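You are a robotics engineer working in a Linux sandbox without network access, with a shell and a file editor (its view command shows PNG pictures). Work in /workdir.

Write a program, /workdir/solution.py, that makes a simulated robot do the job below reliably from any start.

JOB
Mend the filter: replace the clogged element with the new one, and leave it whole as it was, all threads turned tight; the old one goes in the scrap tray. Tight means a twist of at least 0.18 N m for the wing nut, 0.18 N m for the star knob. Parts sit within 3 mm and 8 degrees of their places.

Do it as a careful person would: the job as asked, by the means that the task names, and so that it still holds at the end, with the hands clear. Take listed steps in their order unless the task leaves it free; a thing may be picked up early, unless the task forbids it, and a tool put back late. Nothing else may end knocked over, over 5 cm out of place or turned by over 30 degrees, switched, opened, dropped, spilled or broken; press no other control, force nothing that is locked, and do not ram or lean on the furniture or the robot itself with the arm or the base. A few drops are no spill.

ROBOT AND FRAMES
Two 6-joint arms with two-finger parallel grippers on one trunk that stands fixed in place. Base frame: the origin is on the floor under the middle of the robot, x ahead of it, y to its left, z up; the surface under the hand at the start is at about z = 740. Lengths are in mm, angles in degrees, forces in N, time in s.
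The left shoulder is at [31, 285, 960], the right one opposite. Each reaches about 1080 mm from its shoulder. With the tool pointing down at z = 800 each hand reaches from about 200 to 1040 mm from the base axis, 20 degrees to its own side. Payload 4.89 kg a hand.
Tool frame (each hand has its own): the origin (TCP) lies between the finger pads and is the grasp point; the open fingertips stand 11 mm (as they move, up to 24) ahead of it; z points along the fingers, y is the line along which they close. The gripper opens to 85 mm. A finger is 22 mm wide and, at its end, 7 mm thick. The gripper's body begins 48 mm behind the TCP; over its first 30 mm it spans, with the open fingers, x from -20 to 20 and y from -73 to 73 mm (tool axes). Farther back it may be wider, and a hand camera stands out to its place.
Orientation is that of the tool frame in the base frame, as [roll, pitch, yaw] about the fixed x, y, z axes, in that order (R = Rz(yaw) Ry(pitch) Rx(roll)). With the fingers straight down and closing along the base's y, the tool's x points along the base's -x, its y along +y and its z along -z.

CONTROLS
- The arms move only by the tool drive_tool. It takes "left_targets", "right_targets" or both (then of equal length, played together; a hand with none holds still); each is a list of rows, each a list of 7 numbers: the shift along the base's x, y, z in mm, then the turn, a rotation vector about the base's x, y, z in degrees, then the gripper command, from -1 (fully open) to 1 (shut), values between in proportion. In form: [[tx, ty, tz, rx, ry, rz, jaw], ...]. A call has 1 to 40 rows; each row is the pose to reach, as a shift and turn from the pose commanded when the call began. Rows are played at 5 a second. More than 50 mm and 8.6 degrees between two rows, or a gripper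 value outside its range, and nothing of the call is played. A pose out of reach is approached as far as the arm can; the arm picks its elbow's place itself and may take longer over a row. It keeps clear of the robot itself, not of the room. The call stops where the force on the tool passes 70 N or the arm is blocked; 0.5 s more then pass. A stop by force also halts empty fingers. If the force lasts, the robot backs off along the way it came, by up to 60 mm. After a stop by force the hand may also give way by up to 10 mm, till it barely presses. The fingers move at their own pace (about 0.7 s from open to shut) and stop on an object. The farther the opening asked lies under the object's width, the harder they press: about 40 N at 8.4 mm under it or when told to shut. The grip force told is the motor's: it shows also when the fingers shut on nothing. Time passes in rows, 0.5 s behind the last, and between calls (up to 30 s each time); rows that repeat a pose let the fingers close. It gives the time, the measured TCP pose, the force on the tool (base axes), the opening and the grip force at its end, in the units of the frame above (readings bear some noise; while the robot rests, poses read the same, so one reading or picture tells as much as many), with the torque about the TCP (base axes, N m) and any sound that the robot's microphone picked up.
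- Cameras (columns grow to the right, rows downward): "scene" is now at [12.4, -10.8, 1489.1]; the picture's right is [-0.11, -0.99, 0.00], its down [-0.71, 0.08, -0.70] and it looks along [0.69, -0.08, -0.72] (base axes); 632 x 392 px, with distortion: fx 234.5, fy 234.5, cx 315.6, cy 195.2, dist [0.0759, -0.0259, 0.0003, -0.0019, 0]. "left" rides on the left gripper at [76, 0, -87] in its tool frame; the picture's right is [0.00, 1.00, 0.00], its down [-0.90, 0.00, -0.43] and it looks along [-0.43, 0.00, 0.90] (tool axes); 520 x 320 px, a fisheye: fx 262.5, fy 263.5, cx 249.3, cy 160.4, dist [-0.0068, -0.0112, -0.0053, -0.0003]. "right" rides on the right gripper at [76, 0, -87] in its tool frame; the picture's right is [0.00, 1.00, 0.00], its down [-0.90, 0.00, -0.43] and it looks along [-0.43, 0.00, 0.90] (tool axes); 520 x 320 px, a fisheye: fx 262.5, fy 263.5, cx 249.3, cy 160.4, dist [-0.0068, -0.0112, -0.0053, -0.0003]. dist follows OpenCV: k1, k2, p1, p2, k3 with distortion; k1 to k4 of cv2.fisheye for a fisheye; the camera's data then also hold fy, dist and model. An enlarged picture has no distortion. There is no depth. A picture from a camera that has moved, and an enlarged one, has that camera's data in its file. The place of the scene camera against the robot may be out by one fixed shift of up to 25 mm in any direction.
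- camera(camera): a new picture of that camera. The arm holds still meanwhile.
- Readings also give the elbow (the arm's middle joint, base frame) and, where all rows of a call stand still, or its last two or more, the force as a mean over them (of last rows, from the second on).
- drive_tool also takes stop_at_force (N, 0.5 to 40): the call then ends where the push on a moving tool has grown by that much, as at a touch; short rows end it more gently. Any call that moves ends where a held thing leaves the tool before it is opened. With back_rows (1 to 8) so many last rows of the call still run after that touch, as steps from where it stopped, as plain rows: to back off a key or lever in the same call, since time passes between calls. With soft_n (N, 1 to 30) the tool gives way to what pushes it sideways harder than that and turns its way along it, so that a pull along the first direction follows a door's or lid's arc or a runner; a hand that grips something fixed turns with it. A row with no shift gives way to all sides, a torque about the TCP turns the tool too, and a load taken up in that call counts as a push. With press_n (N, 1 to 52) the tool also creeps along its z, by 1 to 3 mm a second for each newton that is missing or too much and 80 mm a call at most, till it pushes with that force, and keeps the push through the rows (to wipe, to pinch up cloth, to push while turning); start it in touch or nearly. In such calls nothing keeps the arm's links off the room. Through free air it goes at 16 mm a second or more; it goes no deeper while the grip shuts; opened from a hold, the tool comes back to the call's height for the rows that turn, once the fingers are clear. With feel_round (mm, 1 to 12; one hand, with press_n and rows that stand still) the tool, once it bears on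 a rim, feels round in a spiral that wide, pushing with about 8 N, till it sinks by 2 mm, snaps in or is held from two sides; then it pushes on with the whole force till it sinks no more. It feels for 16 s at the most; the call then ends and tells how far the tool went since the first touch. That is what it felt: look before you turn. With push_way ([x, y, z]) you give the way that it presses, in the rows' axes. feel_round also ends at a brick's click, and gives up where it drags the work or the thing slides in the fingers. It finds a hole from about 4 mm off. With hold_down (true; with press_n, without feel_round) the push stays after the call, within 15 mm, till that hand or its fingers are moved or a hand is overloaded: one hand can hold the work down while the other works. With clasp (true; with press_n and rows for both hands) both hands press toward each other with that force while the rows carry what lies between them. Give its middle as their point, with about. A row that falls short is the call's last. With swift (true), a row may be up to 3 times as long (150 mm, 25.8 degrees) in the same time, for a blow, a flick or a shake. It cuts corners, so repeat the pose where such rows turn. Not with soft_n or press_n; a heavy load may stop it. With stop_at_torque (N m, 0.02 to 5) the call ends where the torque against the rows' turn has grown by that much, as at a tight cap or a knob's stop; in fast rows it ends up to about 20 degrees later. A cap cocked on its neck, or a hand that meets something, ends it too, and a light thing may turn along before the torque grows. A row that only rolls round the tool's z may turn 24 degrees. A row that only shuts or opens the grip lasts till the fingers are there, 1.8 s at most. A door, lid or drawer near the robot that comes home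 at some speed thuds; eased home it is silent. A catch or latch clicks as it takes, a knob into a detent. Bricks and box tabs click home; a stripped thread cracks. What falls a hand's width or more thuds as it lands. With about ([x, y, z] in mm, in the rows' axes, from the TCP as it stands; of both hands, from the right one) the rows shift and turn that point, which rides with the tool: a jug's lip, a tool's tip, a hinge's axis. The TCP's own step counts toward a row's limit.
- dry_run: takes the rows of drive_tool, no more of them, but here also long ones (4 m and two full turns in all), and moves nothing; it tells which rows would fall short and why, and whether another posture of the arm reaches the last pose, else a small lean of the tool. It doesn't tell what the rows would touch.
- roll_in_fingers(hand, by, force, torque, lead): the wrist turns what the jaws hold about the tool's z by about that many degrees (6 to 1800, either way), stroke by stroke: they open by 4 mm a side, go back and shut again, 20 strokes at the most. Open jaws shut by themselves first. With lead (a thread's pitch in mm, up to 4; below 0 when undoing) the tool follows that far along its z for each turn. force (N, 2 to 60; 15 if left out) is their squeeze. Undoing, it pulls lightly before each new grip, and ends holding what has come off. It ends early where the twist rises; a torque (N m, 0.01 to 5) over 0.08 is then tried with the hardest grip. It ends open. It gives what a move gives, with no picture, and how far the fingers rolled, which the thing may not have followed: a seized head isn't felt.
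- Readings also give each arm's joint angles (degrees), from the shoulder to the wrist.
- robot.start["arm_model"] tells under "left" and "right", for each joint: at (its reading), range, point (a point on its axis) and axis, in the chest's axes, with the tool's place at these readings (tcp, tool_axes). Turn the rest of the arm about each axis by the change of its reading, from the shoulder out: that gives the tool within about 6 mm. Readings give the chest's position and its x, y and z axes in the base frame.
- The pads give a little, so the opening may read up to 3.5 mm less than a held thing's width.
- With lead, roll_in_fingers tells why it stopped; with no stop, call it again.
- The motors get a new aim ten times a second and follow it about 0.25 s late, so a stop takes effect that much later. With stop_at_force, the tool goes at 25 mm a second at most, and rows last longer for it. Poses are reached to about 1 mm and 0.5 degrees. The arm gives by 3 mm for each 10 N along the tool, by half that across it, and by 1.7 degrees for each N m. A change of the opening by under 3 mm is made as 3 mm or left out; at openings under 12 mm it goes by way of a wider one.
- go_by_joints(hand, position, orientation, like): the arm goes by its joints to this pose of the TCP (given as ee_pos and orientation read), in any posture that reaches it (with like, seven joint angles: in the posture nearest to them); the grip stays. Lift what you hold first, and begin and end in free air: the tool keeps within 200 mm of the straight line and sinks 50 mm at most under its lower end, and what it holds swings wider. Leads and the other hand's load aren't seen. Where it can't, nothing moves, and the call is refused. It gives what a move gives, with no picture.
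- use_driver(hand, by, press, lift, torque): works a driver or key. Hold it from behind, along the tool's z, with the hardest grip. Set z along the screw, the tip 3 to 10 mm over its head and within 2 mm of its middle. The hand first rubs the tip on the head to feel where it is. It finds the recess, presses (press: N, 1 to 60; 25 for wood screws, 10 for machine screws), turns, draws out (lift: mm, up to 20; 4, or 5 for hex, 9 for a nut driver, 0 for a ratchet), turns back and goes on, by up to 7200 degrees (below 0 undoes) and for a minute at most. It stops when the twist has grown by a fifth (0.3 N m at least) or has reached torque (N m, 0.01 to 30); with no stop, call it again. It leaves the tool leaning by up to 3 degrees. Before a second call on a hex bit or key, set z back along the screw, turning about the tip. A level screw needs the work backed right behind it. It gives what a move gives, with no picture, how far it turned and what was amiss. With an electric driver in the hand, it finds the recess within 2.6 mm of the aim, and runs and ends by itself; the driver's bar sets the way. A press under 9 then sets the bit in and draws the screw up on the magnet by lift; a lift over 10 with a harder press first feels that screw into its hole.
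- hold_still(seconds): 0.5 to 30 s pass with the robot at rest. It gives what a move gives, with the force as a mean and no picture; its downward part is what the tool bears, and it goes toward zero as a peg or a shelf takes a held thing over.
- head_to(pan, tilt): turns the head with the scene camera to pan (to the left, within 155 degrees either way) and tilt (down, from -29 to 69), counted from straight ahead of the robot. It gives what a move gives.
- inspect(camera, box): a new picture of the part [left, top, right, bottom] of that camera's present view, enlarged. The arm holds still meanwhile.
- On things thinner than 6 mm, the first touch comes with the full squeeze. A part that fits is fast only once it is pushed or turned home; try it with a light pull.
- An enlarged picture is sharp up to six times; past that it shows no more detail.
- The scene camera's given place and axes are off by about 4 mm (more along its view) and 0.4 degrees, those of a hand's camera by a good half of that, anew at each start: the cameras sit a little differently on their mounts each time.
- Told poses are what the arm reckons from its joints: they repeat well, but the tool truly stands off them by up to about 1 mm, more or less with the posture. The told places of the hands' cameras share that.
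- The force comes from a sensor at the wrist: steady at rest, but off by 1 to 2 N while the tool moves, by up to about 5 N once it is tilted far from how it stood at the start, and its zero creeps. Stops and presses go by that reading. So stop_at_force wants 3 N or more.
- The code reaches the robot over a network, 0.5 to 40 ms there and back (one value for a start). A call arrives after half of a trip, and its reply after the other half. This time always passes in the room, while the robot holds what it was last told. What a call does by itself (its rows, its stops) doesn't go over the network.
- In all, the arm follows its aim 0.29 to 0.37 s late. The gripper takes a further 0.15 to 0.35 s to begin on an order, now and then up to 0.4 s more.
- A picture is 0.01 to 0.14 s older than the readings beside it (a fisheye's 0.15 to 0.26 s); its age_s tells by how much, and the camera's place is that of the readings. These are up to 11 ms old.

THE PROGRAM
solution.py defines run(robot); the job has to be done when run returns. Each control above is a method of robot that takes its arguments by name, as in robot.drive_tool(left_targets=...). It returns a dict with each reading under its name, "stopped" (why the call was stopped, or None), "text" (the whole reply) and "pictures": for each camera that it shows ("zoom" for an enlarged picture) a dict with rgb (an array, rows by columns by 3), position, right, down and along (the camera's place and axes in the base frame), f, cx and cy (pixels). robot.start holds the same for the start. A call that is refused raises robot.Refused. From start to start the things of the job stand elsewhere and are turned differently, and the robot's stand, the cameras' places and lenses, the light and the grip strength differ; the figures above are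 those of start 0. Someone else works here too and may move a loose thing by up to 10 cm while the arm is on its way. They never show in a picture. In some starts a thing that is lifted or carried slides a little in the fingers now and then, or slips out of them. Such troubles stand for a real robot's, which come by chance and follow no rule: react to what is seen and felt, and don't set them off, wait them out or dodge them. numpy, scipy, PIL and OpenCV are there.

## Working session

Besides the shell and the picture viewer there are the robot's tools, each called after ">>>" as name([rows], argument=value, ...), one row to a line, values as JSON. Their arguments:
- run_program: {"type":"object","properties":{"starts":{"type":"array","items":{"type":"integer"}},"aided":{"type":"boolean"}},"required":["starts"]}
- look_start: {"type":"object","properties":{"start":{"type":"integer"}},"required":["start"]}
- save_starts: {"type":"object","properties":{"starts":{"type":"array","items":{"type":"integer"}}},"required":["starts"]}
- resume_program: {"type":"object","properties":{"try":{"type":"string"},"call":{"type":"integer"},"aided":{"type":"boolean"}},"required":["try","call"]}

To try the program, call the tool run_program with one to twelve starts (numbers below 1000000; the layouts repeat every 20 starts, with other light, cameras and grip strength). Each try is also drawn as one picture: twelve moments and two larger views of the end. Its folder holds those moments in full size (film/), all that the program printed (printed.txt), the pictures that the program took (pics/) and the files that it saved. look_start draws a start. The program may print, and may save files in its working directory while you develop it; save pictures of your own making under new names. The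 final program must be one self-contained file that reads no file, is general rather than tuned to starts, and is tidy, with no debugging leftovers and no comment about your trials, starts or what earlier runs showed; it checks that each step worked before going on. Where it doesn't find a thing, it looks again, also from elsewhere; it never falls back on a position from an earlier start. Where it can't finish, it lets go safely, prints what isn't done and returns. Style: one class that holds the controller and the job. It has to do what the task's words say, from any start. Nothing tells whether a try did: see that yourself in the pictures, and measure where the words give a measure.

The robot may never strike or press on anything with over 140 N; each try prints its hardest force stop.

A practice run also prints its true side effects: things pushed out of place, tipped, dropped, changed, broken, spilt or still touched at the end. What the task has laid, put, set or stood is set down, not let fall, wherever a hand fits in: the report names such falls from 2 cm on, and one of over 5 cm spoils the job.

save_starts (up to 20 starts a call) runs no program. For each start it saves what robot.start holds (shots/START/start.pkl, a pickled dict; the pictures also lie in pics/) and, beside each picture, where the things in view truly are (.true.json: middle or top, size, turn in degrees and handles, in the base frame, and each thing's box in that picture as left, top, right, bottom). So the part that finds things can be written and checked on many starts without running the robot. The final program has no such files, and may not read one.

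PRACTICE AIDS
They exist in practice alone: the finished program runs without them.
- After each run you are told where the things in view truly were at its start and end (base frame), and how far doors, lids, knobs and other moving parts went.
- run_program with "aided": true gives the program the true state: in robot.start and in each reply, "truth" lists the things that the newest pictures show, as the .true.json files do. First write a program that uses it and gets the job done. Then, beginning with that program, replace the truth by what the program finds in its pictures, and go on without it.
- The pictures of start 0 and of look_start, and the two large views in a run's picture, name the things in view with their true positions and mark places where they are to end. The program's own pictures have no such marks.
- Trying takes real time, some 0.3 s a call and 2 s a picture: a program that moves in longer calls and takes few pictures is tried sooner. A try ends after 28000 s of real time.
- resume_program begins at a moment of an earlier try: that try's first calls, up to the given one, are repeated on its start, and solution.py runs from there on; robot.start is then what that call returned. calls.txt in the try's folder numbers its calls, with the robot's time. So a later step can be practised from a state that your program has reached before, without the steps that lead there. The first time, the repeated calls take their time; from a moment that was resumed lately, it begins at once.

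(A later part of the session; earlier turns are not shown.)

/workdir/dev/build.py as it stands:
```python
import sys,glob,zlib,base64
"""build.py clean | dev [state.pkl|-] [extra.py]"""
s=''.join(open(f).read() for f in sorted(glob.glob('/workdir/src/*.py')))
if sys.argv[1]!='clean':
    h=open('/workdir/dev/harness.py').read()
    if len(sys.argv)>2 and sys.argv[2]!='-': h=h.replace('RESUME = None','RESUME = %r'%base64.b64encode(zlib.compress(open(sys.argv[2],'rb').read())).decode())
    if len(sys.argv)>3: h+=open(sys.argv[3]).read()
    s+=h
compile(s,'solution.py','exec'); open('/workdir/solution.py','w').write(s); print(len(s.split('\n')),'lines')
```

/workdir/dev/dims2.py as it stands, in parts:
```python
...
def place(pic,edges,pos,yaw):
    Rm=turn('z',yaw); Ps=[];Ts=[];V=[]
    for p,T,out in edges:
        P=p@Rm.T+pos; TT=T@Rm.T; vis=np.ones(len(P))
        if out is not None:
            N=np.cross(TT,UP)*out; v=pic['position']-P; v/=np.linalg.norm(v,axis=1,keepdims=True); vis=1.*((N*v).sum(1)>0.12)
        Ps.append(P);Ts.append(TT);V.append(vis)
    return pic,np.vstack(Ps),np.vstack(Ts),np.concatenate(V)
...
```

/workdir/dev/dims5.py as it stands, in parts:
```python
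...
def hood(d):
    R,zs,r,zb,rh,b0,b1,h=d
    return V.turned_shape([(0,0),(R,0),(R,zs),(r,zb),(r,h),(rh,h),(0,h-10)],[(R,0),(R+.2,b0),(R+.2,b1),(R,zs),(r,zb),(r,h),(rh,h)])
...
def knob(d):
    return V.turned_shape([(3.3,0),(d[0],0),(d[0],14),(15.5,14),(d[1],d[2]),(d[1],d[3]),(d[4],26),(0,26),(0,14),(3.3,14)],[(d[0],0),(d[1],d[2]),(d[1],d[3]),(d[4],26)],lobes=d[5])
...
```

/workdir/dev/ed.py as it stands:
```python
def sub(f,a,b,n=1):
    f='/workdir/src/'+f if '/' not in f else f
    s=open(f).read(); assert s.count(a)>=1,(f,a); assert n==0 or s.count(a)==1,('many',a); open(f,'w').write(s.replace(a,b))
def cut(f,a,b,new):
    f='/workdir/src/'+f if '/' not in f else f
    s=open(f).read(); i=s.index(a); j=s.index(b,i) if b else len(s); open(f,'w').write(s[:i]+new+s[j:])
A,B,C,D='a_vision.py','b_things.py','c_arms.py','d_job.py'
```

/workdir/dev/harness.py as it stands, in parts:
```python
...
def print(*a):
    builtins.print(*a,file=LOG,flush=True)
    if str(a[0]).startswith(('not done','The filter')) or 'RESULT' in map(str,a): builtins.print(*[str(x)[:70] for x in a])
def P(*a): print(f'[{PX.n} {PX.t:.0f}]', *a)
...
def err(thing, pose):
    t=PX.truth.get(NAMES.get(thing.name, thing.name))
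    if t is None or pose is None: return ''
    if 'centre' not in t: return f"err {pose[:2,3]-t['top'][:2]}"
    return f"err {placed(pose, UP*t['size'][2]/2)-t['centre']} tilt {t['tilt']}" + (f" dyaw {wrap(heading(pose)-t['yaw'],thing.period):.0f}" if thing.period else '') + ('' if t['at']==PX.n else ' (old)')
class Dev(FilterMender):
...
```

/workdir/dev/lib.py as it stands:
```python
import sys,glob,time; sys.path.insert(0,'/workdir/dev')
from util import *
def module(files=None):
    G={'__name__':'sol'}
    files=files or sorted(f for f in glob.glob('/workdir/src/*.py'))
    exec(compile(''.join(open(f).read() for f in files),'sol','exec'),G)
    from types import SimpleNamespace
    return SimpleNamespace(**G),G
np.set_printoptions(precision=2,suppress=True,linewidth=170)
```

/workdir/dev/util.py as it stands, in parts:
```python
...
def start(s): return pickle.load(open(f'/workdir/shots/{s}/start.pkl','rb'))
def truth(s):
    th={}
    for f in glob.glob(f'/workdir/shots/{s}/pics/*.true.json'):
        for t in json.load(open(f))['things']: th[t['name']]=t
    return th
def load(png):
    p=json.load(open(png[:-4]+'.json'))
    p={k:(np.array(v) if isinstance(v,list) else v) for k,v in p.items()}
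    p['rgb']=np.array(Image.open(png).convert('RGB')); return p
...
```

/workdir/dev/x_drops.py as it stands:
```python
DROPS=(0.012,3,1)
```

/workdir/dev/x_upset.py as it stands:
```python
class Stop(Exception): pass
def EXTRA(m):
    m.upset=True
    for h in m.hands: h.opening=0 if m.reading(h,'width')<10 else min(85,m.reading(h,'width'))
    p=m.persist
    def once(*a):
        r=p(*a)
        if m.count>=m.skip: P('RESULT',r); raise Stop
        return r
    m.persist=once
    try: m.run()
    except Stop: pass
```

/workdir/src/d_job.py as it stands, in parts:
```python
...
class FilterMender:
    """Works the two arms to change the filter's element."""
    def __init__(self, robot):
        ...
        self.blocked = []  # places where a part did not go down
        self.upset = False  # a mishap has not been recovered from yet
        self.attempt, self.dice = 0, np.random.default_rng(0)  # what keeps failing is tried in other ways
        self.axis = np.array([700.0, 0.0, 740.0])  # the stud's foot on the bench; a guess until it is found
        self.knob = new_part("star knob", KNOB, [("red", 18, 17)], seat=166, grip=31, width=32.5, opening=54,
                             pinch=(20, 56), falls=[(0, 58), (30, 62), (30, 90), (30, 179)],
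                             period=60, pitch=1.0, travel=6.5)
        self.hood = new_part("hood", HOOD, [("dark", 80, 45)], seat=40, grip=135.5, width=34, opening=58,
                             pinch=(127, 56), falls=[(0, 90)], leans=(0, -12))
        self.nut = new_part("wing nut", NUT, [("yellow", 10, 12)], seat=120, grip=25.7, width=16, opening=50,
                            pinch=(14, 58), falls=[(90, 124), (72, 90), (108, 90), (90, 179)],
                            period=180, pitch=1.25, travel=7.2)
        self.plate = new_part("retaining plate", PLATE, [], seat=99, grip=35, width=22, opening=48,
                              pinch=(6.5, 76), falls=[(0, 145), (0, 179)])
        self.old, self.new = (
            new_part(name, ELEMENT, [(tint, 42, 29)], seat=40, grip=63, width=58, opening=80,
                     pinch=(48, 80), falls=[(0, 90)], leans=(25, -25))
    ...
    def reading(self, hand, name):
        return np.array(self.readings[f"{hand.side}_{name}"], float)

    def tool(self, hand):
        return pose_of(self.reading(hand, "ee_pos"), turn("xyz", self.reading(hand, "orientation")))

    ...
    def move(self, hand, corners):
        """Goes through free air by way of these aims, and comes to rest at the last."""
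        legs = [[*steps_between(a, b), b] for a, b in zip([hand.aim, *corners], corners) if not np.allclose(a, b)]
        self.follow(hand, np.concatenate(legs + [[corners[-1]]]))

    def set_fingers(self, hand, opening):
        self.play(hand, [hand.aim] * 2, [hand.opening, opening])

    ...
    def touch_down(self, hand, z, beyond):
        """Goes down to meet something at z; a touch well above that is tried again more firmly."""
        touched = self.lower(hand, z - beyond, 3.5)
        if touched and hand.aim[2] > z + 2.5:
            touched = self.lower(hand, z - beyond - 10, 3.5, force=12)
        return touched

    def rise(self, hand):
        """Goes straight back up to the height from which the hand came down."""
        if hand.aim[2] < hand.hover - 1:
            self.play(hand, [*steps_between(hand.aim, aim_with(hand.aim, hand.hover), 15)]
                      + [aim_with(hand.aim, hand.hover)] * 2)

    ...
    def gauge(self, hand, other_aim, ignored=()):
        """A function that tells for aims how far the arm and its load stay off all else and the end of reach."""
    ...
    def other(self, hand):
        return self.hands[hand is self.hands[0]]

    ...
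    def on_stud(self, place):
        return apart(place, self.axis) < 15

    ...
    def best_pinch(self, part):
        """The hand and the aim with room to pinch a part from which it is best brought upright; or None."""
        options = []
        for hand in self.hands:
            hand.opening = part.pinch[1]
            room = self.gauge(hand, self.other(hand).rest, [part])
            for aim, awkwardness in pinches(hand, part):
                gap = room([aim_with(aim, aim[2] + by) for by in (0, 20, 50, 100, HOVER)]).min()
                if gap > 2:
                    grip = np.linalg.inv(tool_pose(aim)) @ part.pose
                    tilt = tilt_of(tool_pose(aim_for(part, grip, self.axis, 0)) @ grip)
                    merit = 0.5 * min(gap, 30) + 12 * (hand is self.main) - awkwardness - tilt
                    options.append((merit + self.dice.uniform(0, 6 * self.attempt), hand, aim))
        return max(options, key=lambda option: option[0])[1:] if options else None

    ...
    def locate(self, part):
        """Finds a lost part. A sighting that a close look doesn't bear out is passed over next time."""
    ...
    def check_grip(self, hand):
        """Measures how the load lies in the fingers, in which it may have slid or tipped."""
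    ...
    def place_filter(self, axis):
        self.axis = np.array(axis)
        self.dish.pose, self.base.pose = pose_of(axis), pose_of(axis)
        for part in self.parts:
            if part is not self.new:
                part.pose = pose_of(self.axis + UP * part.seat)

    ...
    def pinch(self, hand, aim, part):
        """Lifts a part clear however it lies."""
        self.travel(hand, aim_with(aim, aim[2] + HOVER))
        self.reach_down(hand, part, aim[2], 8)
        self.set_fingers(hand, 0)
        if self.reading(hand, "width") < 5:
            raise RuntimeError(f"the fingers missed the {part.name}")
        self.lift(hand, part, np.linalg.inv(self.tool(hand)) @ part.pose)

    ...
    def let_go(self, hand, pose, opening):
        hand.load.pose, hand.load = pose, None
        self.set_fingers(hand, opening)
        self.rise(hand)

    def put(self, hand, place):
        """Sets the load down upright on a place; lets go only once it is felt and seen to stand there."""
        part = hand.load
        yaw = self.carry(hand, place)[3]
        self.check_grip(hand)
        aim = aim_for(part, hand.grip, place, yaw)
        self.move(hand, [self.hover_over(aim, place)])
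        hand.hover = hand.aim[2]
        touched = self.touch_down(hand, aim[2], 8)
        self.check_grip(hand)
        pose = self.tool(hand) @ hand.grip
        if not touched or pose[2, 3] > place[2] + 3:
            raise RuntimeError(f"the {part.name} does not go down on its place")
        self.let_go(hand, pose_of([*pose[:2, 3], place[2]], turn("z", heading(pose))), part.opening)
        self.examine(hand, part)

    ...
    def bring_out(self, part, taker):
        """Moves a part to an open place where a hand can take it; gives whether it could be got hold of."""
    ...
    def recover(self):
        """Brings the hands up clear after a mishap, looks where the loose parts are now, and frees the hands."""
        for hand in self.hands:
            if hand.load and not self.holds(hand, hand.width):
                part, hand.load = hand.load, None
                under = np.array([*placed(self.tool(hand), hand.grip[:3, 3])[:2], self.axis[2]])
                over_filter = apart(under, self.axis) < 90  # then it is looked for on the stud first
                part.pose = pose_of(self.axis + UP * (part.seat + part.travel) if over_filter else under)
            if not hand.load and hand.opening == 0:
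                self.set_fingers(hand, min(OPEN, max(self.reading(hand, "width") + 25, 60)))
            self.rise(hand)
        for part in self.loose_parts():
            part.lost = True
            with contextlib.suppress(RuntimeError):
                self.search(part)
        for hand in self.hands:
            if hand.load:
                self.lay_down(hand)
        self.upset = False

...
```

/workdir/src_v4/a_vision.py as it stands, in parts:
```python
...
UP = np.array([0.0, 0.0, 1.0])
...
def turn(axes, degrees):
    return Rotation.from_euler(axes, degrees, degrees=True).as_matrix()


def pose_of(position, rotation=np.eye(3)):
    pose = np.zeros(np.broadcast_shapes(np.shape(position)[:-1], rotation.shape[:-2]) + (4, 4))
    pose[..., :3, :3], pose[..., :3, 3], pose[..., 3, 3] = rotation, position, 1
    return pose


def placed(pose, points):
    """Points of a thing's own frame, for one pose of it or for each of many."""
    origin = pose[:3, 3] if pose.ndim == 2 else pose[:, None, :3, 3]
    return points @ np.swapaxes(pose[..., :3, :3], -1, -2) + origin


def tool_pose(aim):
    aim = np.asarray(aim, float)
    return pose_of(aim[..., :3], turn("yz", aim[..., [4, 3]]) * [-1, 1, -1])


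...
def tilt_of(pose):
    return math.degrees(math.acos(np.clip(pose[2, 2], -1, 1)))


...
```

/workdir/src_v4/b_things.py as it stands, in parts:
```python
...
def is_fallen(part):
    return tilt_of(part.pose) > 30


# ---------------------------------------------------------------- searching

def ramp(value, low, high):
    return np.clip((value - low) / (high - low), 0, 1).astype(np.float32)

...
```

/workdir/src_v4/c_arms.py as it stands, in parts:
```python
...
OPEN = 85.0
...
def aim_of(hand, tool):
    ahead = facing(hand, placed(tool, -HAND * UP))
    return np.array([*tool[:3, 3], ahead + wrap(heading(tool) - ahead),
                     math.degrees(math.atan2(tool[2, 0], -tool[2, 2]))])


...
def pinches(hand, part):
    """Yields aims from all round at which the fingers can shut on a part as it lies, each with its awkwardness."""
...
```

View /workdir/runs/048_start121/film.png

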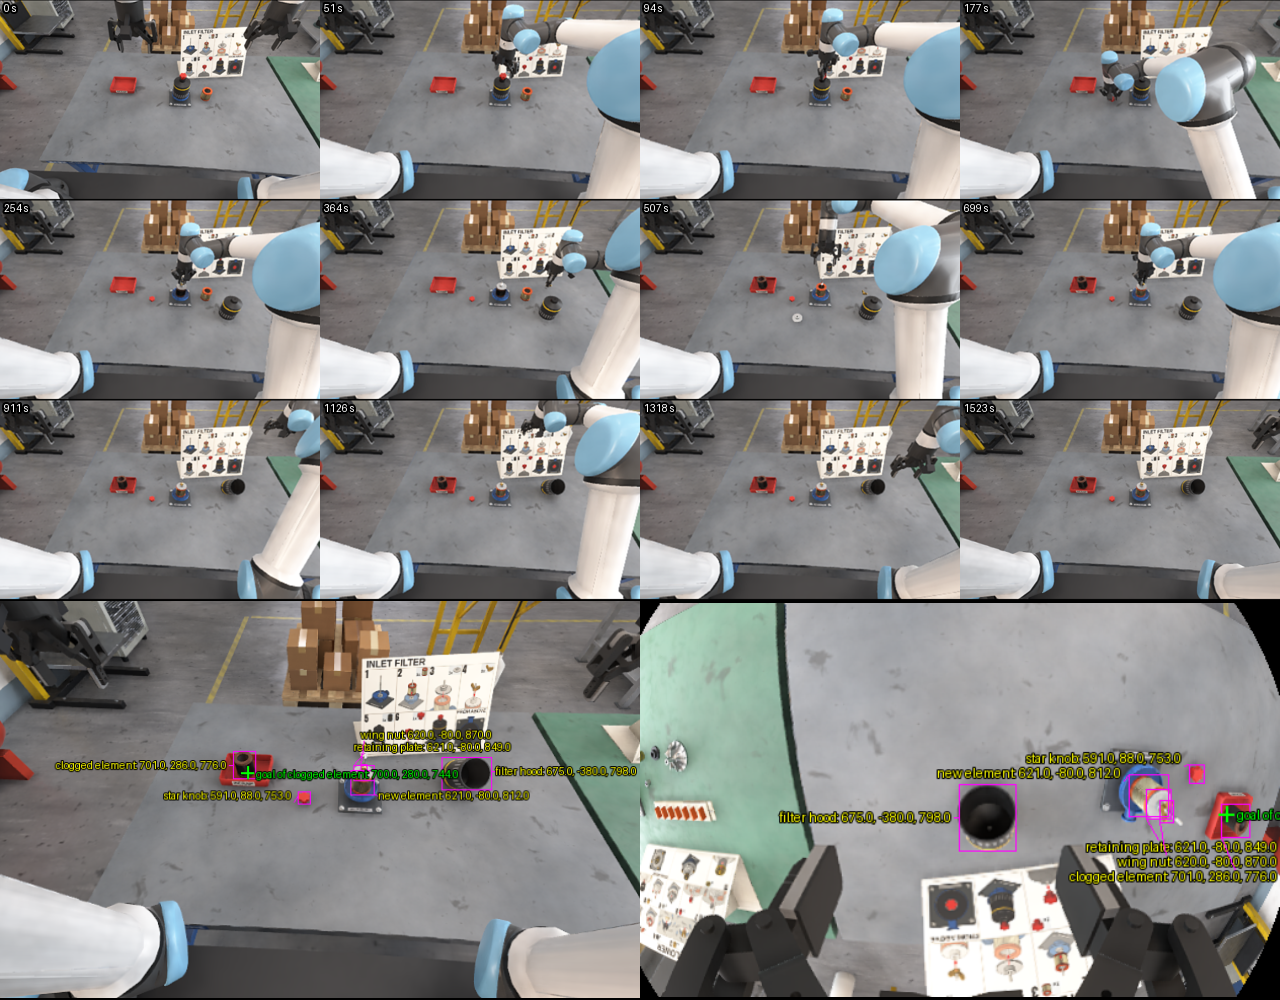

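```bash
cd /workdir; rm -rf src_v5; cp -r src src_v5; cat > /tmp/e.py <<'EOF'
import sys; sys.path.insert(0,'/workdir/dev')
from ed import *
sub(D,'''        touched = self.touch_down(hand, aim[2], 8)
        self.check_grip(hand)
        pose = self.tool(hand) @ hand.grip
        if not touched or pose[2, 3] > place[2] + 3:''','''        doubt = 3 if self.on_stud(place) else 10  # of the height at which it is seen to stand
        touched = self.touch_down(hand, aim[2], doubt + 5)
        self.check_grip(hand)
        pose = self.tool(hand) @ hand.grip
        if not touched or pose[2, 3] > place[2] + doubt:''')
sub(D,'falls=[(0, 90)], leans=(0, -12))','falls=[(0, 90), (0, 137), (0, 179)], leans=(0, -12))')
sub(D,'''        options = []
        for hand in self.hands:
            hand.opening = part.pinch[1]
            room = self.gauge(hand, self.other(hand).rest, [part])
            for aim, awkwardness in pinches(hand, part):''','''        options = []
        for hand in self.hands:
            hand.opening = part.pinch[1]
            room = self.gauge(hand, self.other(hand).rest, [part])
            for aim, awkwardness in (wall_pinches if is_mouth_up(part) else pinches)(hand, part):''')
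sub(D,'''        if self.reading(hand, "width") < 5:
''','''        if self.reading(hand, "width") < (0 if is_mouth_up(part) else 5):
''')
sub(D,'''        hand.load.pose, hand.load = pose, None
        self.set_fingers(hand, opening)
        self.rise(hand)''','''        part, hand.load = hand.load, None
        part.pose = pose
        self.set_fingers(hand, opening)
        if is_fallen(part):  # a finger may be inside it
            self.move(hand, [hand.aim - [*35 * hand.sent[:3, 2], 0, 0]])
        self.rise(hand)''')
sub(B,'''    return tilt_of(part.pose) > 30
''','''    return tilt_of(part.pose) > 30


def is_mouth_up(part):
    """Whether a part that is too wide for the fingers lies on its neck."""
    return 2 * part.shape.radius > OPEN and tilt_of(part.pose) > 115
''')
s=open('/workdir/src/'+C).read()
s+='''

def wall_pinches(hand, part):
    """Yields the like for a hollow part that lies mouth up, with one finger in it and one outside."""
    top = part.pose[:3, 2]
    square = math.degrees(math.atan2(top[1], top[0]))
    for skew, lean, side in itertools.product(range(0, 360, 30), (-28, -15, 0, 15, 30), (-1, 1)):
        fingers = tool_pose([0, 0, 0, square + skew, lean])[:3, :3]
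        if top @ fingers[:, 2] > 0.84 and abs(top @ fingers[:, 1]) < 0.15:
            wall = placed(part.pose, 12 * UP) + side * (part.shape.radius - 1.5) * fingers[:, 1]
            yield aim_of(hand, pose_of(wall - 12 * fingers[:, 2], fingers)), 0
'''
open('/workdir/src/'+C,'w').write(s)
EOF
python3 /tmp/e.py
cat > /tmp/st.py <<'EOF'
import sys; sys.path.insert(0,'/workdir/dev')
from lib import *
S,G=module()
st=start(121)
class R: start=st
m=S.FilterMender(R)
m.place_filter(np.array([620.4,-80,740.]))
m.main=m.hands[1]
m.new.pose=S.pose_of(m.axis+S.UP*40)
m.old.pose=S.pose_of([701,286,744.]); m.tray.pose=S.pose_of([700,280,740.])
m.knob.pose=S.pose_of([591,88,740.]); m.hood.pose=S.pose_of([560,-260,740.])
m.leaflet.pose=S.pose_of([907,-286,740.],S.turn('z',-84))
things=[dict(vars(t),shape=None) for t in m.things]
hands=[dict(vars(h),load=None,lens=dict(h.lens,rgb=h.lens['rgb'].shape)) for h in m.hands]
pickle.dump(dict(things=things,hands=hands,axis=m.axis,main='right',skip=10,call=493),open('/tmp/state121.pkl','wb'))
print(truth(121).keys())
EOF
python3 /tmp/st.py; python3 dev/build.py dev /tmp/state121.pkl dev/x_upset.py
```

```text
dict_keys(['new element', 'filter hood', 'star knob', 'scrap'])
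1449 lines
```

>>> resume_program(try="048_start121", call=493, aided=true)

```text
start 121: the program ran to its end; ended at 1225 s after 206 calls; force stops 0; side effects: none; picture: runs/051_start121/film.png
truly, at the start (base frame, mm): new element middle [634.0, -235.0, 772.0], turned -144.0 degrees; filter hood middle [620.0, -80.0, 843.0], turned -90.0 degrees; star knob middle [620.0, -80.0, 919.0], turned -90.0 degrees; scrap top [700.0, 280.0, 744.0], turned -90.0 degrees
truly, at the end (base frame, mm): new element middle [621.0, -80.0, 812.0], turned -144.0 degrees; retaining plate middle [621.0, -80.0, 849.0], turned -90.0 degrees; filter hood middle [621.0, -80.0, 843.0], turned -55.0 degrees; wing nut middle [620.0, -80.0, 870.0], turned -5.0 degrees; star knob middle [591.0, 88.0, 753.0], turned -60.0 degrees; clogged element middle [701.0, 286.0, 776.0], turned 150.0 degrees; scrap top [700.0, 280.0, 744.0], turned -90.0 degrees; leaflet middle [914.0, -285.0, 873.0], turned -83.0 degrees
[699 1225] RESULT True
```

```bash
cd /workdir; cut -c1-190 runs/051_start121/log.txt | head -80
```

```text
done: find the things
done: measure the filter
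done: take the star knob off
done: take the hood off
done: take the wing nut off
done: take the retaining plate off
done: put the clogged element in the tray
done: fit the new element
done: fit the retaining plate
done: fit the wing nut
[494 759] STEP install hood
[496 759]   match r star knob [0.6, 0.6] [590.89  87.35 740.07] -0 t0 err [-0.19 -0.7   0.07] tilt 0 dyaw -0
[497 759]   match r hood [0.3, 0.47] NONE [ 576.4 -152.   740. ] 
[498 759]   match r hood [0.25, 0.41] NONE [664.4 200.  740. ] 
[499 759]   match r hood [0.27, 0.49] [ 826.02 -338.88  844.31] 1 t137 err [193.56  42.69  -0.14] tilt 137
[501 759]   match l clogged element [0.67, 0.35] [705.27 286.45 740.  ] -0 t0 err [ 4.27  0.45 -4.  ] tilt 0
[502 759]   match r hood [0.27, 0.36] NONE [ 840.4 -340.   740. ] 
[503 759]   match r hood [0.25, 0.41] NONE [664.4 200.  740. ] 
[504 759]   match r hood [0.13, 0.2] NONE [ 384.4 -680.   740. ] 
[505 759]   match l hood [0.21, 0.46] NONE [ 824.4 -364.   740. ] 
[506 759]   match l hood [0.24, 0.41] NONE [592.4  32.  740. ] 
[512 811]   match r hood [0.07, 0.2] NONE [ 772.4 -424.   740. ] 
[513 811]   match r hood [0.14, 0.23] NONE [ 772.4 -240.   740. ] 
[514 811]   match r hood [0.11, 0.25] NONE [820.4 -40.  740. ] 
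[518 830]   match r hood [0.11, 0.24] NONE [836.4 -36.  740. ] 
[519 830]   match r hood [0.19, 0.17] NONE [1024.4  376.   740. ] 
[520 830]   match r hood [0.14, 0.19] NONE [964.4  48.  740. ] 
[524 850]   match r hood [0.25, 0.78] [ 631.73 -392.52  842.45] 19 t135 err [-0.04 -2.07 -0.17] tilt 137
[527 858]   match r hood [0.15, 0.66] [ 631.26 -391.07  843.17] 12 t136 err [-1.1  -1.88 -0.29] tilt 137
[527 858]   best pinch hood tilt 136 at [  53.5  -301.88    0.  ] ('right', array([ 627.22, -347.65,  846.1 , -167.83,   15.  ]))
[535 879]   pinched z 846.5 yaw -168 F [ 0.6 -0.2  1.3] Tz 0.08 w 5.4 g 41.3
[543 893]    STOP stopped in row 18 (right hand): the held thing left the tool; the commanded pose is now the measured one
trouble: stopped in row 18 (right hand): the held thing left the tool; the commanded pose is now the measured one
[549 896]   match r star knob [0.2, 0.39] NONE [656.4 192.  740. ] 
[550 896]   match r star knob [0.22, 0.42] NONE [740.4 192.  740. ] 
[551 896]   match r star knob [0.22, 0.4] NONE [720.4 520.  740. ] 
[553 896]   match l star knob [0.66, 0.66] [593.06  90.31 740.06] -0 t0 err [2.01 2.39 0.06] tilt 0 dyaw -0
[554 896]   match r hood [0.27, 0.47] NONE [ 648.4 -180.   740. ] 
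[555 896]   match r hood [0.26, 0.46] NONE [692.4 172.  740. ] 
[556 896]   match l hood [0.25, 0.41] NONE [696.4 -84.  740. ] 
[557 896]   match l hood [0.22, 0.42] NONE [596.4  32.  740. ] 
[558 896]   match l hood [0.24, 0.5] [ 817.88 -316.65  830.2 ] -55 t121 err [ 154.14 -186.32   12.47] tilt 90
[559 896]   match l clogged element [0.67, 0.36] [705.28 286.43 740.  ] -0 t0 err [ 4.28  0.43 -4.  ] tilt 0
[560 896]   match r hood [0.26, 0.4] NONE [692.4 172.  740. ] 
[561 896]   match r hood [0.28, 0.38] NONE [ 648.4 -180.   740. ] 
[562 896]   match l hood [0.23, 0.43] NONE [ 824.4 -368.   740. ] 
[563 896]   match l hood [0.26, 0.35] NONE [696.4 -84.  740. ] 
[564 896]   match l hood [0.34, 0.42] NONE [596.4  32.  740. ] 
[568 982]   match r hood [0.23, 0.34] NONE [ 760.4 -248.   740. ] 
[569 982]   match r hood [0.3, 0.59] [ 761.16 -171.28  784.85] 180 t90 err [-0.83  0.03 -0.06] tilt 90
[572 997]   match r hood [0.14, 0.57] [ 762.29 -171.68  785.38] 180 t90 err [ 0.29 -0.65  0.08] tilt 90
[572 997]   best pinch hood tilt 90 at [ 78.89 -91.65   0.  ] ('right', array([ 627.58, -171.62,  800.96,   -0.03,  -40.  ]))
[578 1014]   pinched z 801.3 yaw -0 F [ 1.5 -2.5  0.6] Tz 0.22 w 33.7 g 42.7
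[588 1036]   laid hood tilt 0 low 6.6 [ 639.47 -271.56  881.    160.87   50.48] z 881.0 yaw 161 F [ 1.9 -2.5 -0.4] Tz 0.21 w 33.7 g 42.8
[594 1041]   match r hood [0.67, 0.51] [ 684.61 -289.45  740.  ] -0 t0 err [ 2.61 -2.45  0.  ] tilt 0
[599 1054]   match r hood [0.65, 0.63] [ 682.13 -287.49  740.  ] -0 t0 err [ 0.13 -0.49  0.  ] tilt 0
[602 1060]   match r hood [0.65, 0.64] [ 682.29 -287.44  740.  ] -0 t0 err [ 0.29 -0.44  0.  ] tilt 0
[607 1076]   match r hood [0.56] [ 682.94 -287.    740.  ] -0 t0 err [0.94 0.   0.  ] tilt 0
[609 1078]   grasp r hood [ 682.29 -287.44  875.5     0.      0.  ] z 875.5 yaw 0 F [-0.3  0.   0.1] Tz 0.02 w 34.3 g 43.3
[614 1085]   grip hood [0.48, 0.52] True moved [-7.55 -0.1  -6.32] tilt 5.6 foot [628.08 -79.61 940.43] err [1.9  0.3  6.13] tilt 0
[620 1096]   FIRM 43.1
[622 1098]   touch True +25.3 z 934.7 yaw -0 F [-2.4  0.3 -0.4] Tz 0.03 w 34.3 g 42.7
[623 1098]   grip hood [0.53, 0.6] True moved [ 8.57 -0.13  4.66] tilt 5.3 foot [610.62 -80.58 801.56] err [-0.54 -0.27  2.29] tilt 5
trouble: the hood does not go down on its place
[627 1102]   match r star knob [0.67, 0.67] [591.28  87.54 740.02] 0 t0 err [ 0.25 -0.48  0.02] tilt 0 dyaw 0
[628 1102]   match r clogged element [0.6, 0.35] [702.46 289.88 740.  ] -0 t0 err [ 1.46  3.88 -4.  ] tilt 0
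[634 1122]   laid hood tilt 0 low 1.6 [ 656.41 -276.5   875.6    -0.1     0.28] z 875.6 yaw -0 F [ 0.3 -0.1 -1.5] Tz 0.04 w 34.3 g 42.9
[640 1126]   match r hood [0.66, 0.63] [ 656.85 -277.    740.  ] -0 t0 err [-0.15 -1.    0.  ] tilt 0
[643 1134]   match r hood [0.65, 0.62] [ 656.7  -276.47  740.  ] -0 t0 err [-0.3  -0.47  0.  ] tilt 0
[646 1140]   match r hood [0.64, 0.63] [ 656.65 -276.7   740.  ] -0 t0 err [-0.35 -0.7   0.  ] tilt 0
[651 1153]   match r hood [0.56] [ 656.87 -276.38  740.  ] -0 t0 err [-0.13 -0.38  0.  ] tilt 0
[653 1156]   grasp r hood [ 656.65 -276.7   875.5     0.      0.  ] z 876.0 yaw 0 F [0.1 0.3 1. ] Tz 0.03 w 34.3 g 42.7
[658 1162]   grip hood [0.48, 0.49] True moved [-0.   -0.2  -0.25] tilt 0.1 foot [620.57 -79.74 934.65] err [0.57 0.15 0.65] tilt 0
[664 1175]   touch True +0.1 z 915.9 yaw -0 F [-0.3 -0.3 -0.6] Tz 0.03 w 34.3 g 42.2
[665 1175]   grip hood [0.44, 0.47] True moved [0.   0.12 0.46] tilt 0.0 foot [620.47 -79.75 779.69] err [ 0.47  0.25 -0.31] tilt 0
[670 1181]   match r hood [0.66] [618.01 -80.95 783.47] -0 t0 err [-0.99 -0.95  3.47] tilt 0
trouble: the hood is not on its seat
[672 1181]   match r star knob [0.66, 0.66] [590.89  87.57 740.02] -0 t0 err [-0.13 -0.44  0.02] tilt 0 dyaw -0
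[673 1181]   match r clogged element [0.6, 0.31] [702.39 289.89 740.  ] -0 t0 err [ 1.39  3.89 -4.  ] tilt 0
[676 1190]   match r hood [0.63] [619.16 -80.94 780.81] -0 t0 err [ 0.16 -0.94  0.81] tilt 0
```

View /workdir/runs/051_start121/film.png

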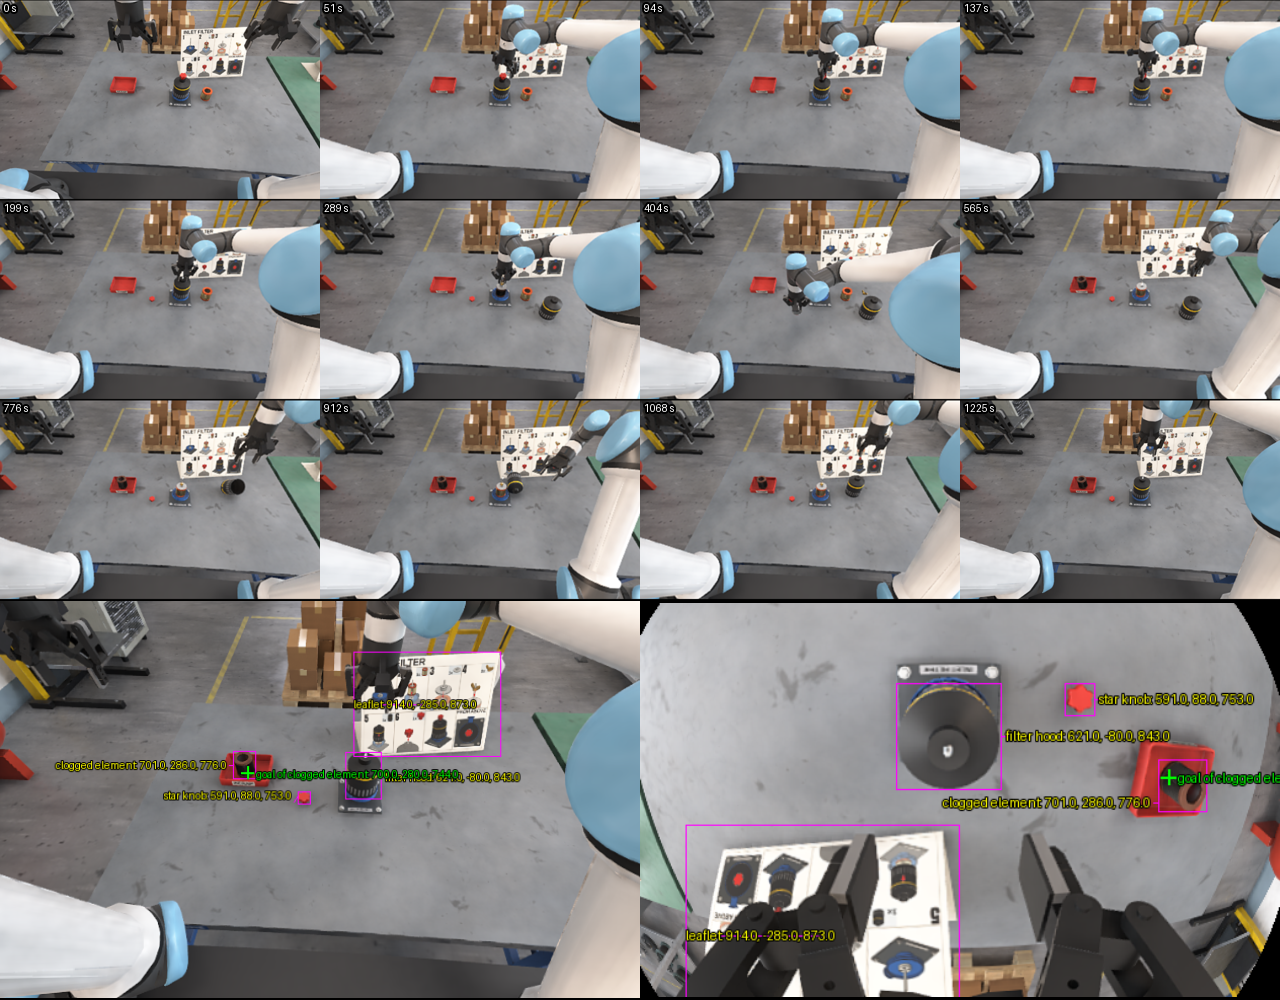

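```bash
cd /workdir; cat > dev/x_wall.py <<'EOF'
_play=Dev.play
def play2(s, hand, aims, openings=None, **guard):
    if hand.load and is_mouth_up(hand.load) and openings is None and not guard:
        for ch in np.array_split(np.array(aims), math.ceil(len(aims)/5)):
            r=_play(s, hand, ch)
            s.robot.camera(camera='scene'); s.robot.camera(camera=hand.side)
            pose=s.tool(hand)@hand.grip
            P('  wall', hand.aim, f'tilt {tilt_of(pose):.0f}', err(hand.load,pose), s.st(hand))
        return r
    return _play(s, hand, aims, openings, **guard)
Dev.play=play2
class Stop(Exception): pass
def EXTRA(m):
    m.hood.lost=True; m.hood.pose=pose_of([675,-380,740.])
    for h in m.hands: h.opening=min(85,m.reading(h,'width'))
    m.locate(m.hood)
    try:
        m.bring_out(m.hood,m.main)
        m.locate(m.hood)
    except RuntimeError as e: P('trouble',e)
EOF
python3 dev/build.py dev /tmp/state121.pkl dev/x_wall.py
```

```text
1457 lines
```

>>> resume_program(try="048_start121", call=493, aided=true)

```text
start 121: the program ran to its end; ended at 860 s after 76 calls; force stops 0; side effects: none; picture: runs/052_start121/film.png
truly, at the start (base frame, mm): new element middle [634.0, -235.0, 772.0], turned -144.0 degrees; filter hood middle [620.0, -80.0, 843.0], turned -90.0 degrees; star knob middle [620.0, -80.0, 919.0], turned -90.0 degrees; scrap top [700.0, 280.0, 744.0], turned -90.0 degrees
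truly, at the end (base frame, mm): new element middle [621.0, -80.0, 812.0], turned -144.0 degrees; retaining plate middle [621.0, -80.0, 849.0], turned -90.0 degrees; filter hood middle [607.0, -236.0, 785.0], turned 44.0 degrees; wing nut middle [620.0, -80.0, 870.0], turned -5.0 degrees; star knob middle [591.0, 88.0, 753.0], turned -60.0 degrees; clogged element middle [701.0, 286.0, 776.0], turned 150.0 degrees; scrap top [700.0, 280.0, 744.0], turned -90.0 degrees; leaflet middle [914.0, -285.0, 873.0], turned -83.0 degrees
```

```bash
cd /workdir; cut -c1-220 runs/052_start121/log.txt | head -50
```

```text
[496 759]   match r hood [0.24, 0.44] NONE [664.4 200.  740. ] 
[497 759]   match r hood [0.27, 0.39] NONE [ 840.4 -340.   740. ] 
[498 759]   match r hood [0.12, 0.2] NONE [ 388.4 -680.   740. ] 
[500 759]   match l hood [0.27, 0.41] NONE [592.4  32.  740. ] 
[501 759]   match l hood [0.17, 0.45] NONE [ 824.4 -368.   740. ] 
[507 792]   match r hood [0.31, 0.76] [ 631.71 -391.87  842.37] 13 t135 err [ 0.05 -1.48 -0.16] tilt 137
[510 799]   match r hood [0.16, 0.7] [ 631.67 -391.77  842.78] 13 t136 err [-0.4  -1.73 -0.22] tilt 137
[510 799]   best pinch hood tilt 136 at [  54.2  -301.73    0.  ] ('right', array([ 626.97, -348.4 ,  845.8 , -166.85,   15.  ]))
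[518 822]   pinched z 845.7 yaw -167 F [ 1.3 -0.6  0.7] Tz 0.1 w 5.4 g 41.6
[522 823]   wall [ 626.97 -348.4   905.8  -166.85   15.  ] tilt 136 err [ 1.03 -0.67 -0.23] tilt 136 z 905.9 yaw -167 F [ 0.4 -1.3 -1.9] Tz 0.05 w 5.4 g 41.5
[526 825]   wall [ 626.97 -348.4   965.8  -166.85   15.  ] tilt 136 err [ 0.53 -0.97 -0.33] tilt 137 z 965.8 yaw -167 F [ 0.1 -0.8 -2.4] Tz 0.04 w 5.4 g 41.5
[530 826]   wall [ 626.97 -348.4   995.8  -166.85   15.  ] tilt 136 err [ 0.53 -0.67 -0.13] tilt 136 z 996.0 yaw -167 F [-0.1 -1.4 -1.6] Tz 0.06 w 5.4 g 41.4
[534 828]   wall [ 626.14 -339.57  995.8  -141.21   24.89] tilt 126 err [0.61 0.31 0.07] tilt 126 z 995.7 yaw -141 F [ 0.8 -1.9 -1.5] Tz 0.14 w 5.4 g 41.6
[538 830]   wall [ 625.31 -330.74  995.8  -115.58   34.79] tilt 116 err [0.63 0.32 0.44] tilt 117 z 995.8 yaw -116 F [ 1.  -1.2 -1.3] Tz 0.12 w 5.4 g 41.6
[542 831]   wall [ 624.48 -321.91  995.8   -89.94   44.68] tilt 106 err [0.69 0.7  0.14] tilt 107 z 995.9 yaw -90 F [-0.3 -0.4 -1.4] Tz -0.04 w 5.4 g 41.6
[546 833]   wall [ 623.64 -313.09  995.8   -64.31   54.58] tilt 96 err [ 0.01  0.48 -0.11] tilt 97 z 995.7 yaw -64 F [ 0.1 -0.6 -0.8] Tz -0.03 w 5.4 g 41.7
[550 835]   wall [ 623.02 -306.47  995.8   -45.08   62.  ] tilt 89 err [-0.32  0.63 -0.58] tilt 89 z 995.4 yaw -45 F [ 0.6  0.2 -1.1] Tz 0.08 w 5.4 g 41.8
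[554 836]   wall [ 623.02 -306.47  941.17  -45.08   62.  ] tilt 89 err [0.09 0.63 0.12] tilt 89 z 941.2 yaw -45 F [-0.2  0.  -0.9] Tz -0.01 w 5.4 g 41.6
[558 847]   laid hood tilt 89 low -0.6 [ 623.02 -306.47  790.6   -45.02   62.  ] z 790.6 yaw -45 F [ 0.  -0.4 -0.9] Tz -0.02 w 5.4 g 41.6
[566 853]   match r hood [0.19, 0.73] [ 653.7  -281.04  784.75] 135 t90 err [ 2.18 -0.47 -0.05] tilt 90
[569 860]   match r hood [0.19, 0.56] [ 650.05 -282.75  785.41] 134 t90 err [-0.52 -1.24  0.11] tilt 90
[569 860] END
```

```bash
cd /workdir; cat > /tmp/e.py <<'EOF'
import sys; sys.path.insert(0,'/workdir/dev')
from ed import *
sub(D,'< (0 if is_mouth_up(part) else 5):','< 2.5:')
EOF
python3 /tmp/e.py; echo 'DROPS=(0.008,3,7)' > dev/x_drops.py; python3 dev/build.py dev - dev/x_drops.py
```

```text
1438 lines
```

>>> run_program(starts=[20,23,24,25,26,27,29,30,31,33,35,38], aided=true)

```text
start 20: the program ran to its end; ended at 1668 s after 871 calls; force stops 0; side effects: none; picture: runs/053_start20/film.png
truly, at the start (base frame, mm): new element middle [643.0, -267.0, 772.0], turned 146.0 degrees; filter hood middle [620.0, -130.0, 843.0], turned -90.0 degrees; star knob middle [620.0, -130.0, 919.0], turned -90.0 degrees; scrap top [700.0, 230.0, 744.0], turned -90.0 degrees; leaflet middle [887.0, -346.0, 873.0], turned -102.0 degrees; scrap tray middle [700.0, 230.0, 755.0], turned -90.0 degrees
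truly, at the end (base frame, mm): filter hood middle [621.0, -130.0, 843.0], turned -89.0 degrees; star knob middle [620.0, -130.0, 919.0], turned -19.0 degrees; clogged element middle [702.0, 230.0, 776.0], turned -175.0 degrees; scrap top [700.0, 230.0, 744.0], turned -90.0 degrees
The filter is mended.

start 23: the program ran to its end; ended at 1370 s after 773 calls; force stops 0; side effects: none; picture: runs/053_start23/film.png
truly, at the start (base frame, mm): new element middle [665.0, -200.0, 772.0], turned 91.0 degrees; filter hood middle [620.0, -30.0, 843.0], turned -90.0 degrees; star knob middle [620.0, -30.0, 919.0], turned -90.0 degrees; scrap top [700.0, 330.0, 744.0], turned -90.0 degrees; scrap tray middle [700.0, 330.0, 755.0], turned -90.0 degrees
truly, at the end (base frame, mm): filter hood middle [621.0, -30.0, 843.0], turned -90.0 degrees; star knob middle [620.0, -30.0, 919.0], turned -79.0 degrees; clogged element middle [696.0, 330.0, 776.0], turned -89.0 degrees; scrap top [700.0, 330.0, 744.0], turned -90.0 degrees
The filter is mended.

start 24: the program ran to its end; ended at 1462 s after 824 calls; force stops 0; side effects: none; picture: runs/053_start24/film.png
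truly, at the start (base frame, mm): new element middle [671.0, 304.0, 772.0], turned -136.0 degrees; filter hood middle [780.0, 30.0, 843.0], turned 90.0 degrees; star knob middle [780.0, 30.0, 919.0], turned 90.0 degrees; scrap top [700.0, -330.0, 744.0], turned 90.0 degrees; leaflet middle [489.0, 287.0, 873.0], turned 94.0 degrees; scrap tray middle [700.0, -330.0, 755.0], turned 90.0 degrees
truly, at the end (base frame, mm): filter hood middle [780.0, 29.0, 843.0], turned 121.0 degrees; star knob middle [780.0, 30.0, 919.0], turned 104.0 degrees; clogged element middle [697.0, -329.0, 776.0], turned 90.0 degrees; scrap top [700.0, -330.0, 744.0], turned 90.0 degrees; leaflet middle [488.0, 287.0, 873.0], turned 94.0 degrees
The filter is mended.

start 25: the program ran to its end; ended at 979 s after 619 calls; force stops 0; side effects: none; picture: runs/053_start25/film.png
truly, at the start (base frame, mm): new element middle [627.0, -263.0, 772.0], turned -169.0 degrees; filter hood middle [670.0, 20.0, 843.0], turned -90.0 degrees; star knob middle [670.0, 20.0, 919.0], turned -90.0 degrees; scrap top [750.0, 380.0, 744.0], turned -90.0 degrees
truly, at the end (base frame, mm): filter hood middle [670.0, 21.0, 843.0], turned -90.0 degrees; star knob middle [670.0, 20.0, 919.0], turned -75.0 degrees; clogged element middle [750.0, 380.0, 776.0], turned -90.0 degrees; scrap top [750.0, 380.0, 744.0], turned -90.0 degrees
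The filter is mended.

start 26: the program ran to its end; ended at 1060 s after 650 calls; force stops 0; side effects: none; picture: runs/053_start26/film.png
truly, at the start (base frame, mm): new element middle [727.0, -138.0, 772.0], turned -59.0 degrees; filter hood middle [670.0, 20.0, 843.0], turned -90.0 degrees; star knob middle [670.0, 20.0, 919.0], turned -90.0 degrees; scrap top [750.0, 380.0, 744.0], turned -90.0 degrees; scrap tray middle [750.0, 380.0, 755.0], turned -90.0 degrees
truly, at the end (base frame, mm): filter hood middle [671.0, 20.0, 843.0], turned -89.0 degrees; star knob middle [670.0, 20.0, 919.0], turned -74.0 degrees; clogged element middle [744.0, 382.0, 776.0], turned -90.0 degrees; scrap top [750.0, 380.0, 744.0], turned -90.0 degrees
The filter is mended.

start 27: the program ran to its end; ended at 818 s after 367 calls; force stops 0; side effects: none; picture: runs/053_start27/film.png
truly, at the start (base frame, mm): new element middle [609.0, -360.0, 772.0], turned -112.0 degrees; filter hood middle [670.0, -130.0, 843.0], turned -90.0 degrees; star knob middle [670.0, -130.0, 919.0], turned -90.0 degrees; scrap top [750.0, 230.0, 744.0], turned -90.0 degrees
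truly, at the end (base frame, mm): new element middle [609.0, -360.0, 772.0], turned -112.0 degrees; filter hood middle [672.0, -138.0, 873.0], turned -90.0 degrees; star knob middle [516.0, -1.0, 753.0], turned -1.0 degrees; clogged element middle [670.0, -130.0, 812.0], turned -90.0 degrees; scrap top [750.0, 230.0, 744.0], turned -90.0 degrees
not done: take the hood off; take the wing nut off; take the retaining

start 29: the program ran to its end; ended at 1534 s after 808 calls; force stops 0; side effects: none; picture: runs/053_start29/film.png
truly, at the start (base frame, mm): new element middle [818.0, 309.0, 772.0], turned 63.0 degrees; filter hood middle [780.0, 30.0, 843.0], turned 90.0 degrees; star knob middle [780.0, 30.0, 919.0], turned 90.0 degrees; scrap top [700.0, -330.0, 744.0], turned 90.0 degrees; leaflet middle [542.0, 291.0, 873.0], turned 92.0 degrees
truly, at the end (base frame, mm): filter hood middle [780.0, 29.0, 843.0], turned 120.0 degrees; star knob middle [780.0, 30.0, 919.0], turned 163.0 degrees; clogged element middle [701.0, -330.0, 776.0], turned 91.0 degrees; scrap top [700.0, -330.0, 744.0], turned 90.0 degrees; leaflet middle [542.0, 291.0, 873.0], turned 92.0 degrees
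The filter is mended.

start 30: the program ran to its end; ended at 1034 s after 633 calls; force stops 0; side effects: none; picture: runs/053_start30/film.png
truly, at the start (base frame, mm): new element middle [678.0, -368.0, 772.0], turned -105.0 degrees; filter hood middle [620.0, 20.0, 843.0], turned -90.0 degrees; star knob middle [620.0, 20.0, 919.0], turned -90.0 degrees; scrap top [700.0, 380.0, 744.0], turned -90.0 degrees
truly, at the end (base frame, mm): filter hood middle [620.0, 20.0, 843.0], turned -90.0 degrees; star knob middle [620.0, 20.0, 919.0], turned -77.0 degrees; clogged element middle [699.0, 382.0, 776.0], turned -91.0 degrees; scrap top [700.0, 380.0, 744.0], turned -90.0 degrees
The filter is mended.

start 31: the program ran to its end; ended at 1137 s after 686 calls; force stops 0; side effects: none; picture: runs/053_start31/film.png
truly, at the start (base frame, mm): new element middle [549.0, -233.0, 772.0], turned -100.0 degrees; filter hood middle [620.0, 20.0, 843.0], turned -90.0 degrees; star knob middle [620.0, 20.0, 919.0], turned -90.0 degrees; scrap top [700.0, 380.0, 744.0], turned -90.0 degrees
truly, at the end (base frame, mm): filter hood middle [621.0, 20.0, 843.0], turned -88.0 degrees; star knob middle [620.0, 20.0, 919.0], turned -71.0 degrees; clogged element middle [697.0, 382.0, 776.0], turned -93.0 degrees; scrap top [700.0, 380.0, 744.0], turned -90.0 degrees
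The filter is mended.

start 33: the program ran to its end; ended at 1567 s after 1036 calls; force stops 0; side effects: none; picture: runs/053_start33/film.png
truly, at the start (base frame, mm): new element middle [821.0, -87.0, 772.0], turned 157.0 degrees; filter hood middle [720.0, 20.0, 843.0], turned -90.0 degrees; star knob middle [720.0, 20.0, 919.0], turned -90.0 degrees; scrap top [800.0, 380.0, 744.0], turned -90.0 degrees
truly, at the end (base frame, mm): new element middle [771.0, -111.0, 772.0], turned 157.0 degrees; retaining plate middle [544.0, -127.0, 750.0], turned -90.0 degrees; filter hood middle [685.0, -177.0, 803.0], turned -90.0 degrees; wing nut middle [548.0, 120.0, 750.0], turned 159.0 degrees; star knob middle [553.0, -8.0, 753.0], turned 180.0 degrees; clogged element middle [797.0, 380.0, 776.0], turned -90.0 degrees; scrap top [800.0, 380.0, 744.0], turned -90.0 degrees
not done: fit the new element; fit the retaining plate; fit the wing n

start 35: the program ran to its end; ended at 1056 s after 660 calls; force stops 0; side effects: none; picture: runs/053_start35/film.png
truly, at the start (base frame, mm): new element middle [640.0, -257.0, 772.0], turned 60.0 degrees; filter hood middle [620.0, -130.0, 843.0], turned -90.0 degrees; star knob middle [620.0, -130.0, 919.0], turned -90.0 degrees; scrap top [700.0, 230.0, 744.0], turned -90.0 degrees
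truly, at the end (base frame, mm): filter hood middle [620.0, -131.0, 843.0], turned -89.0 degrees; star knob middle [620.0, -130.0, 919.0], turned -14.0 degrees; clogged element middle [700.0, 235.0, 776.0], turned -180.0 degrees; scrap top [700.0, 230.0, 744.0], turned -90.0 degrees
The filter is mended.

start 38: the program ran to its end; ended at 1341 s after 755 calls; force stops 0; side effects: none; picture: runs/053_start38/film.png
truly, at the start (base frame, mm): new element middle [835.0, 291.0, 772.0], turned 58.0 degrees; filter hood middle [830.0, 80.0, 843.0], turned 90.0 degrees; star knob middle [830.0, 80.0, 919.0], turned 90.0 degrees; scrap top [750.0, -280.0, 744.0], turned 90.0 degrees; leaflet middle [567.0, 328.0, 873.0], turned 80.0 degrees; scrap tray middle [750.0, -280.0, 755.0], turned 90.0 degrees
truly, at the end (base frame, mm): new element middle [830.0, 80.0, 812.0], turned 87.0 degrees; retaining plate middle [829.0, 80.0, 849.0], turned 75.0 degrees; filter hood middle [749.0, 287.0, 803.0], turned 87.0 degrees; wing nut middle [821.0, 294.0, 748.0], turned 132.0 degrees; star knob middle [657.0, -20.0, 753.0], turned 179.0 degrees; clogged element middle [750.0, -291.0, 776.0], turned 88.0 degrees; scrap top [750.0, -280.0, 744.0], turned 90.0 degrees; leaflet middle [567.0, 328.0, 873.0], turned 80.0 degrees
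not done: fit the wing nut; fit the hood; fit the star knob; see that
```

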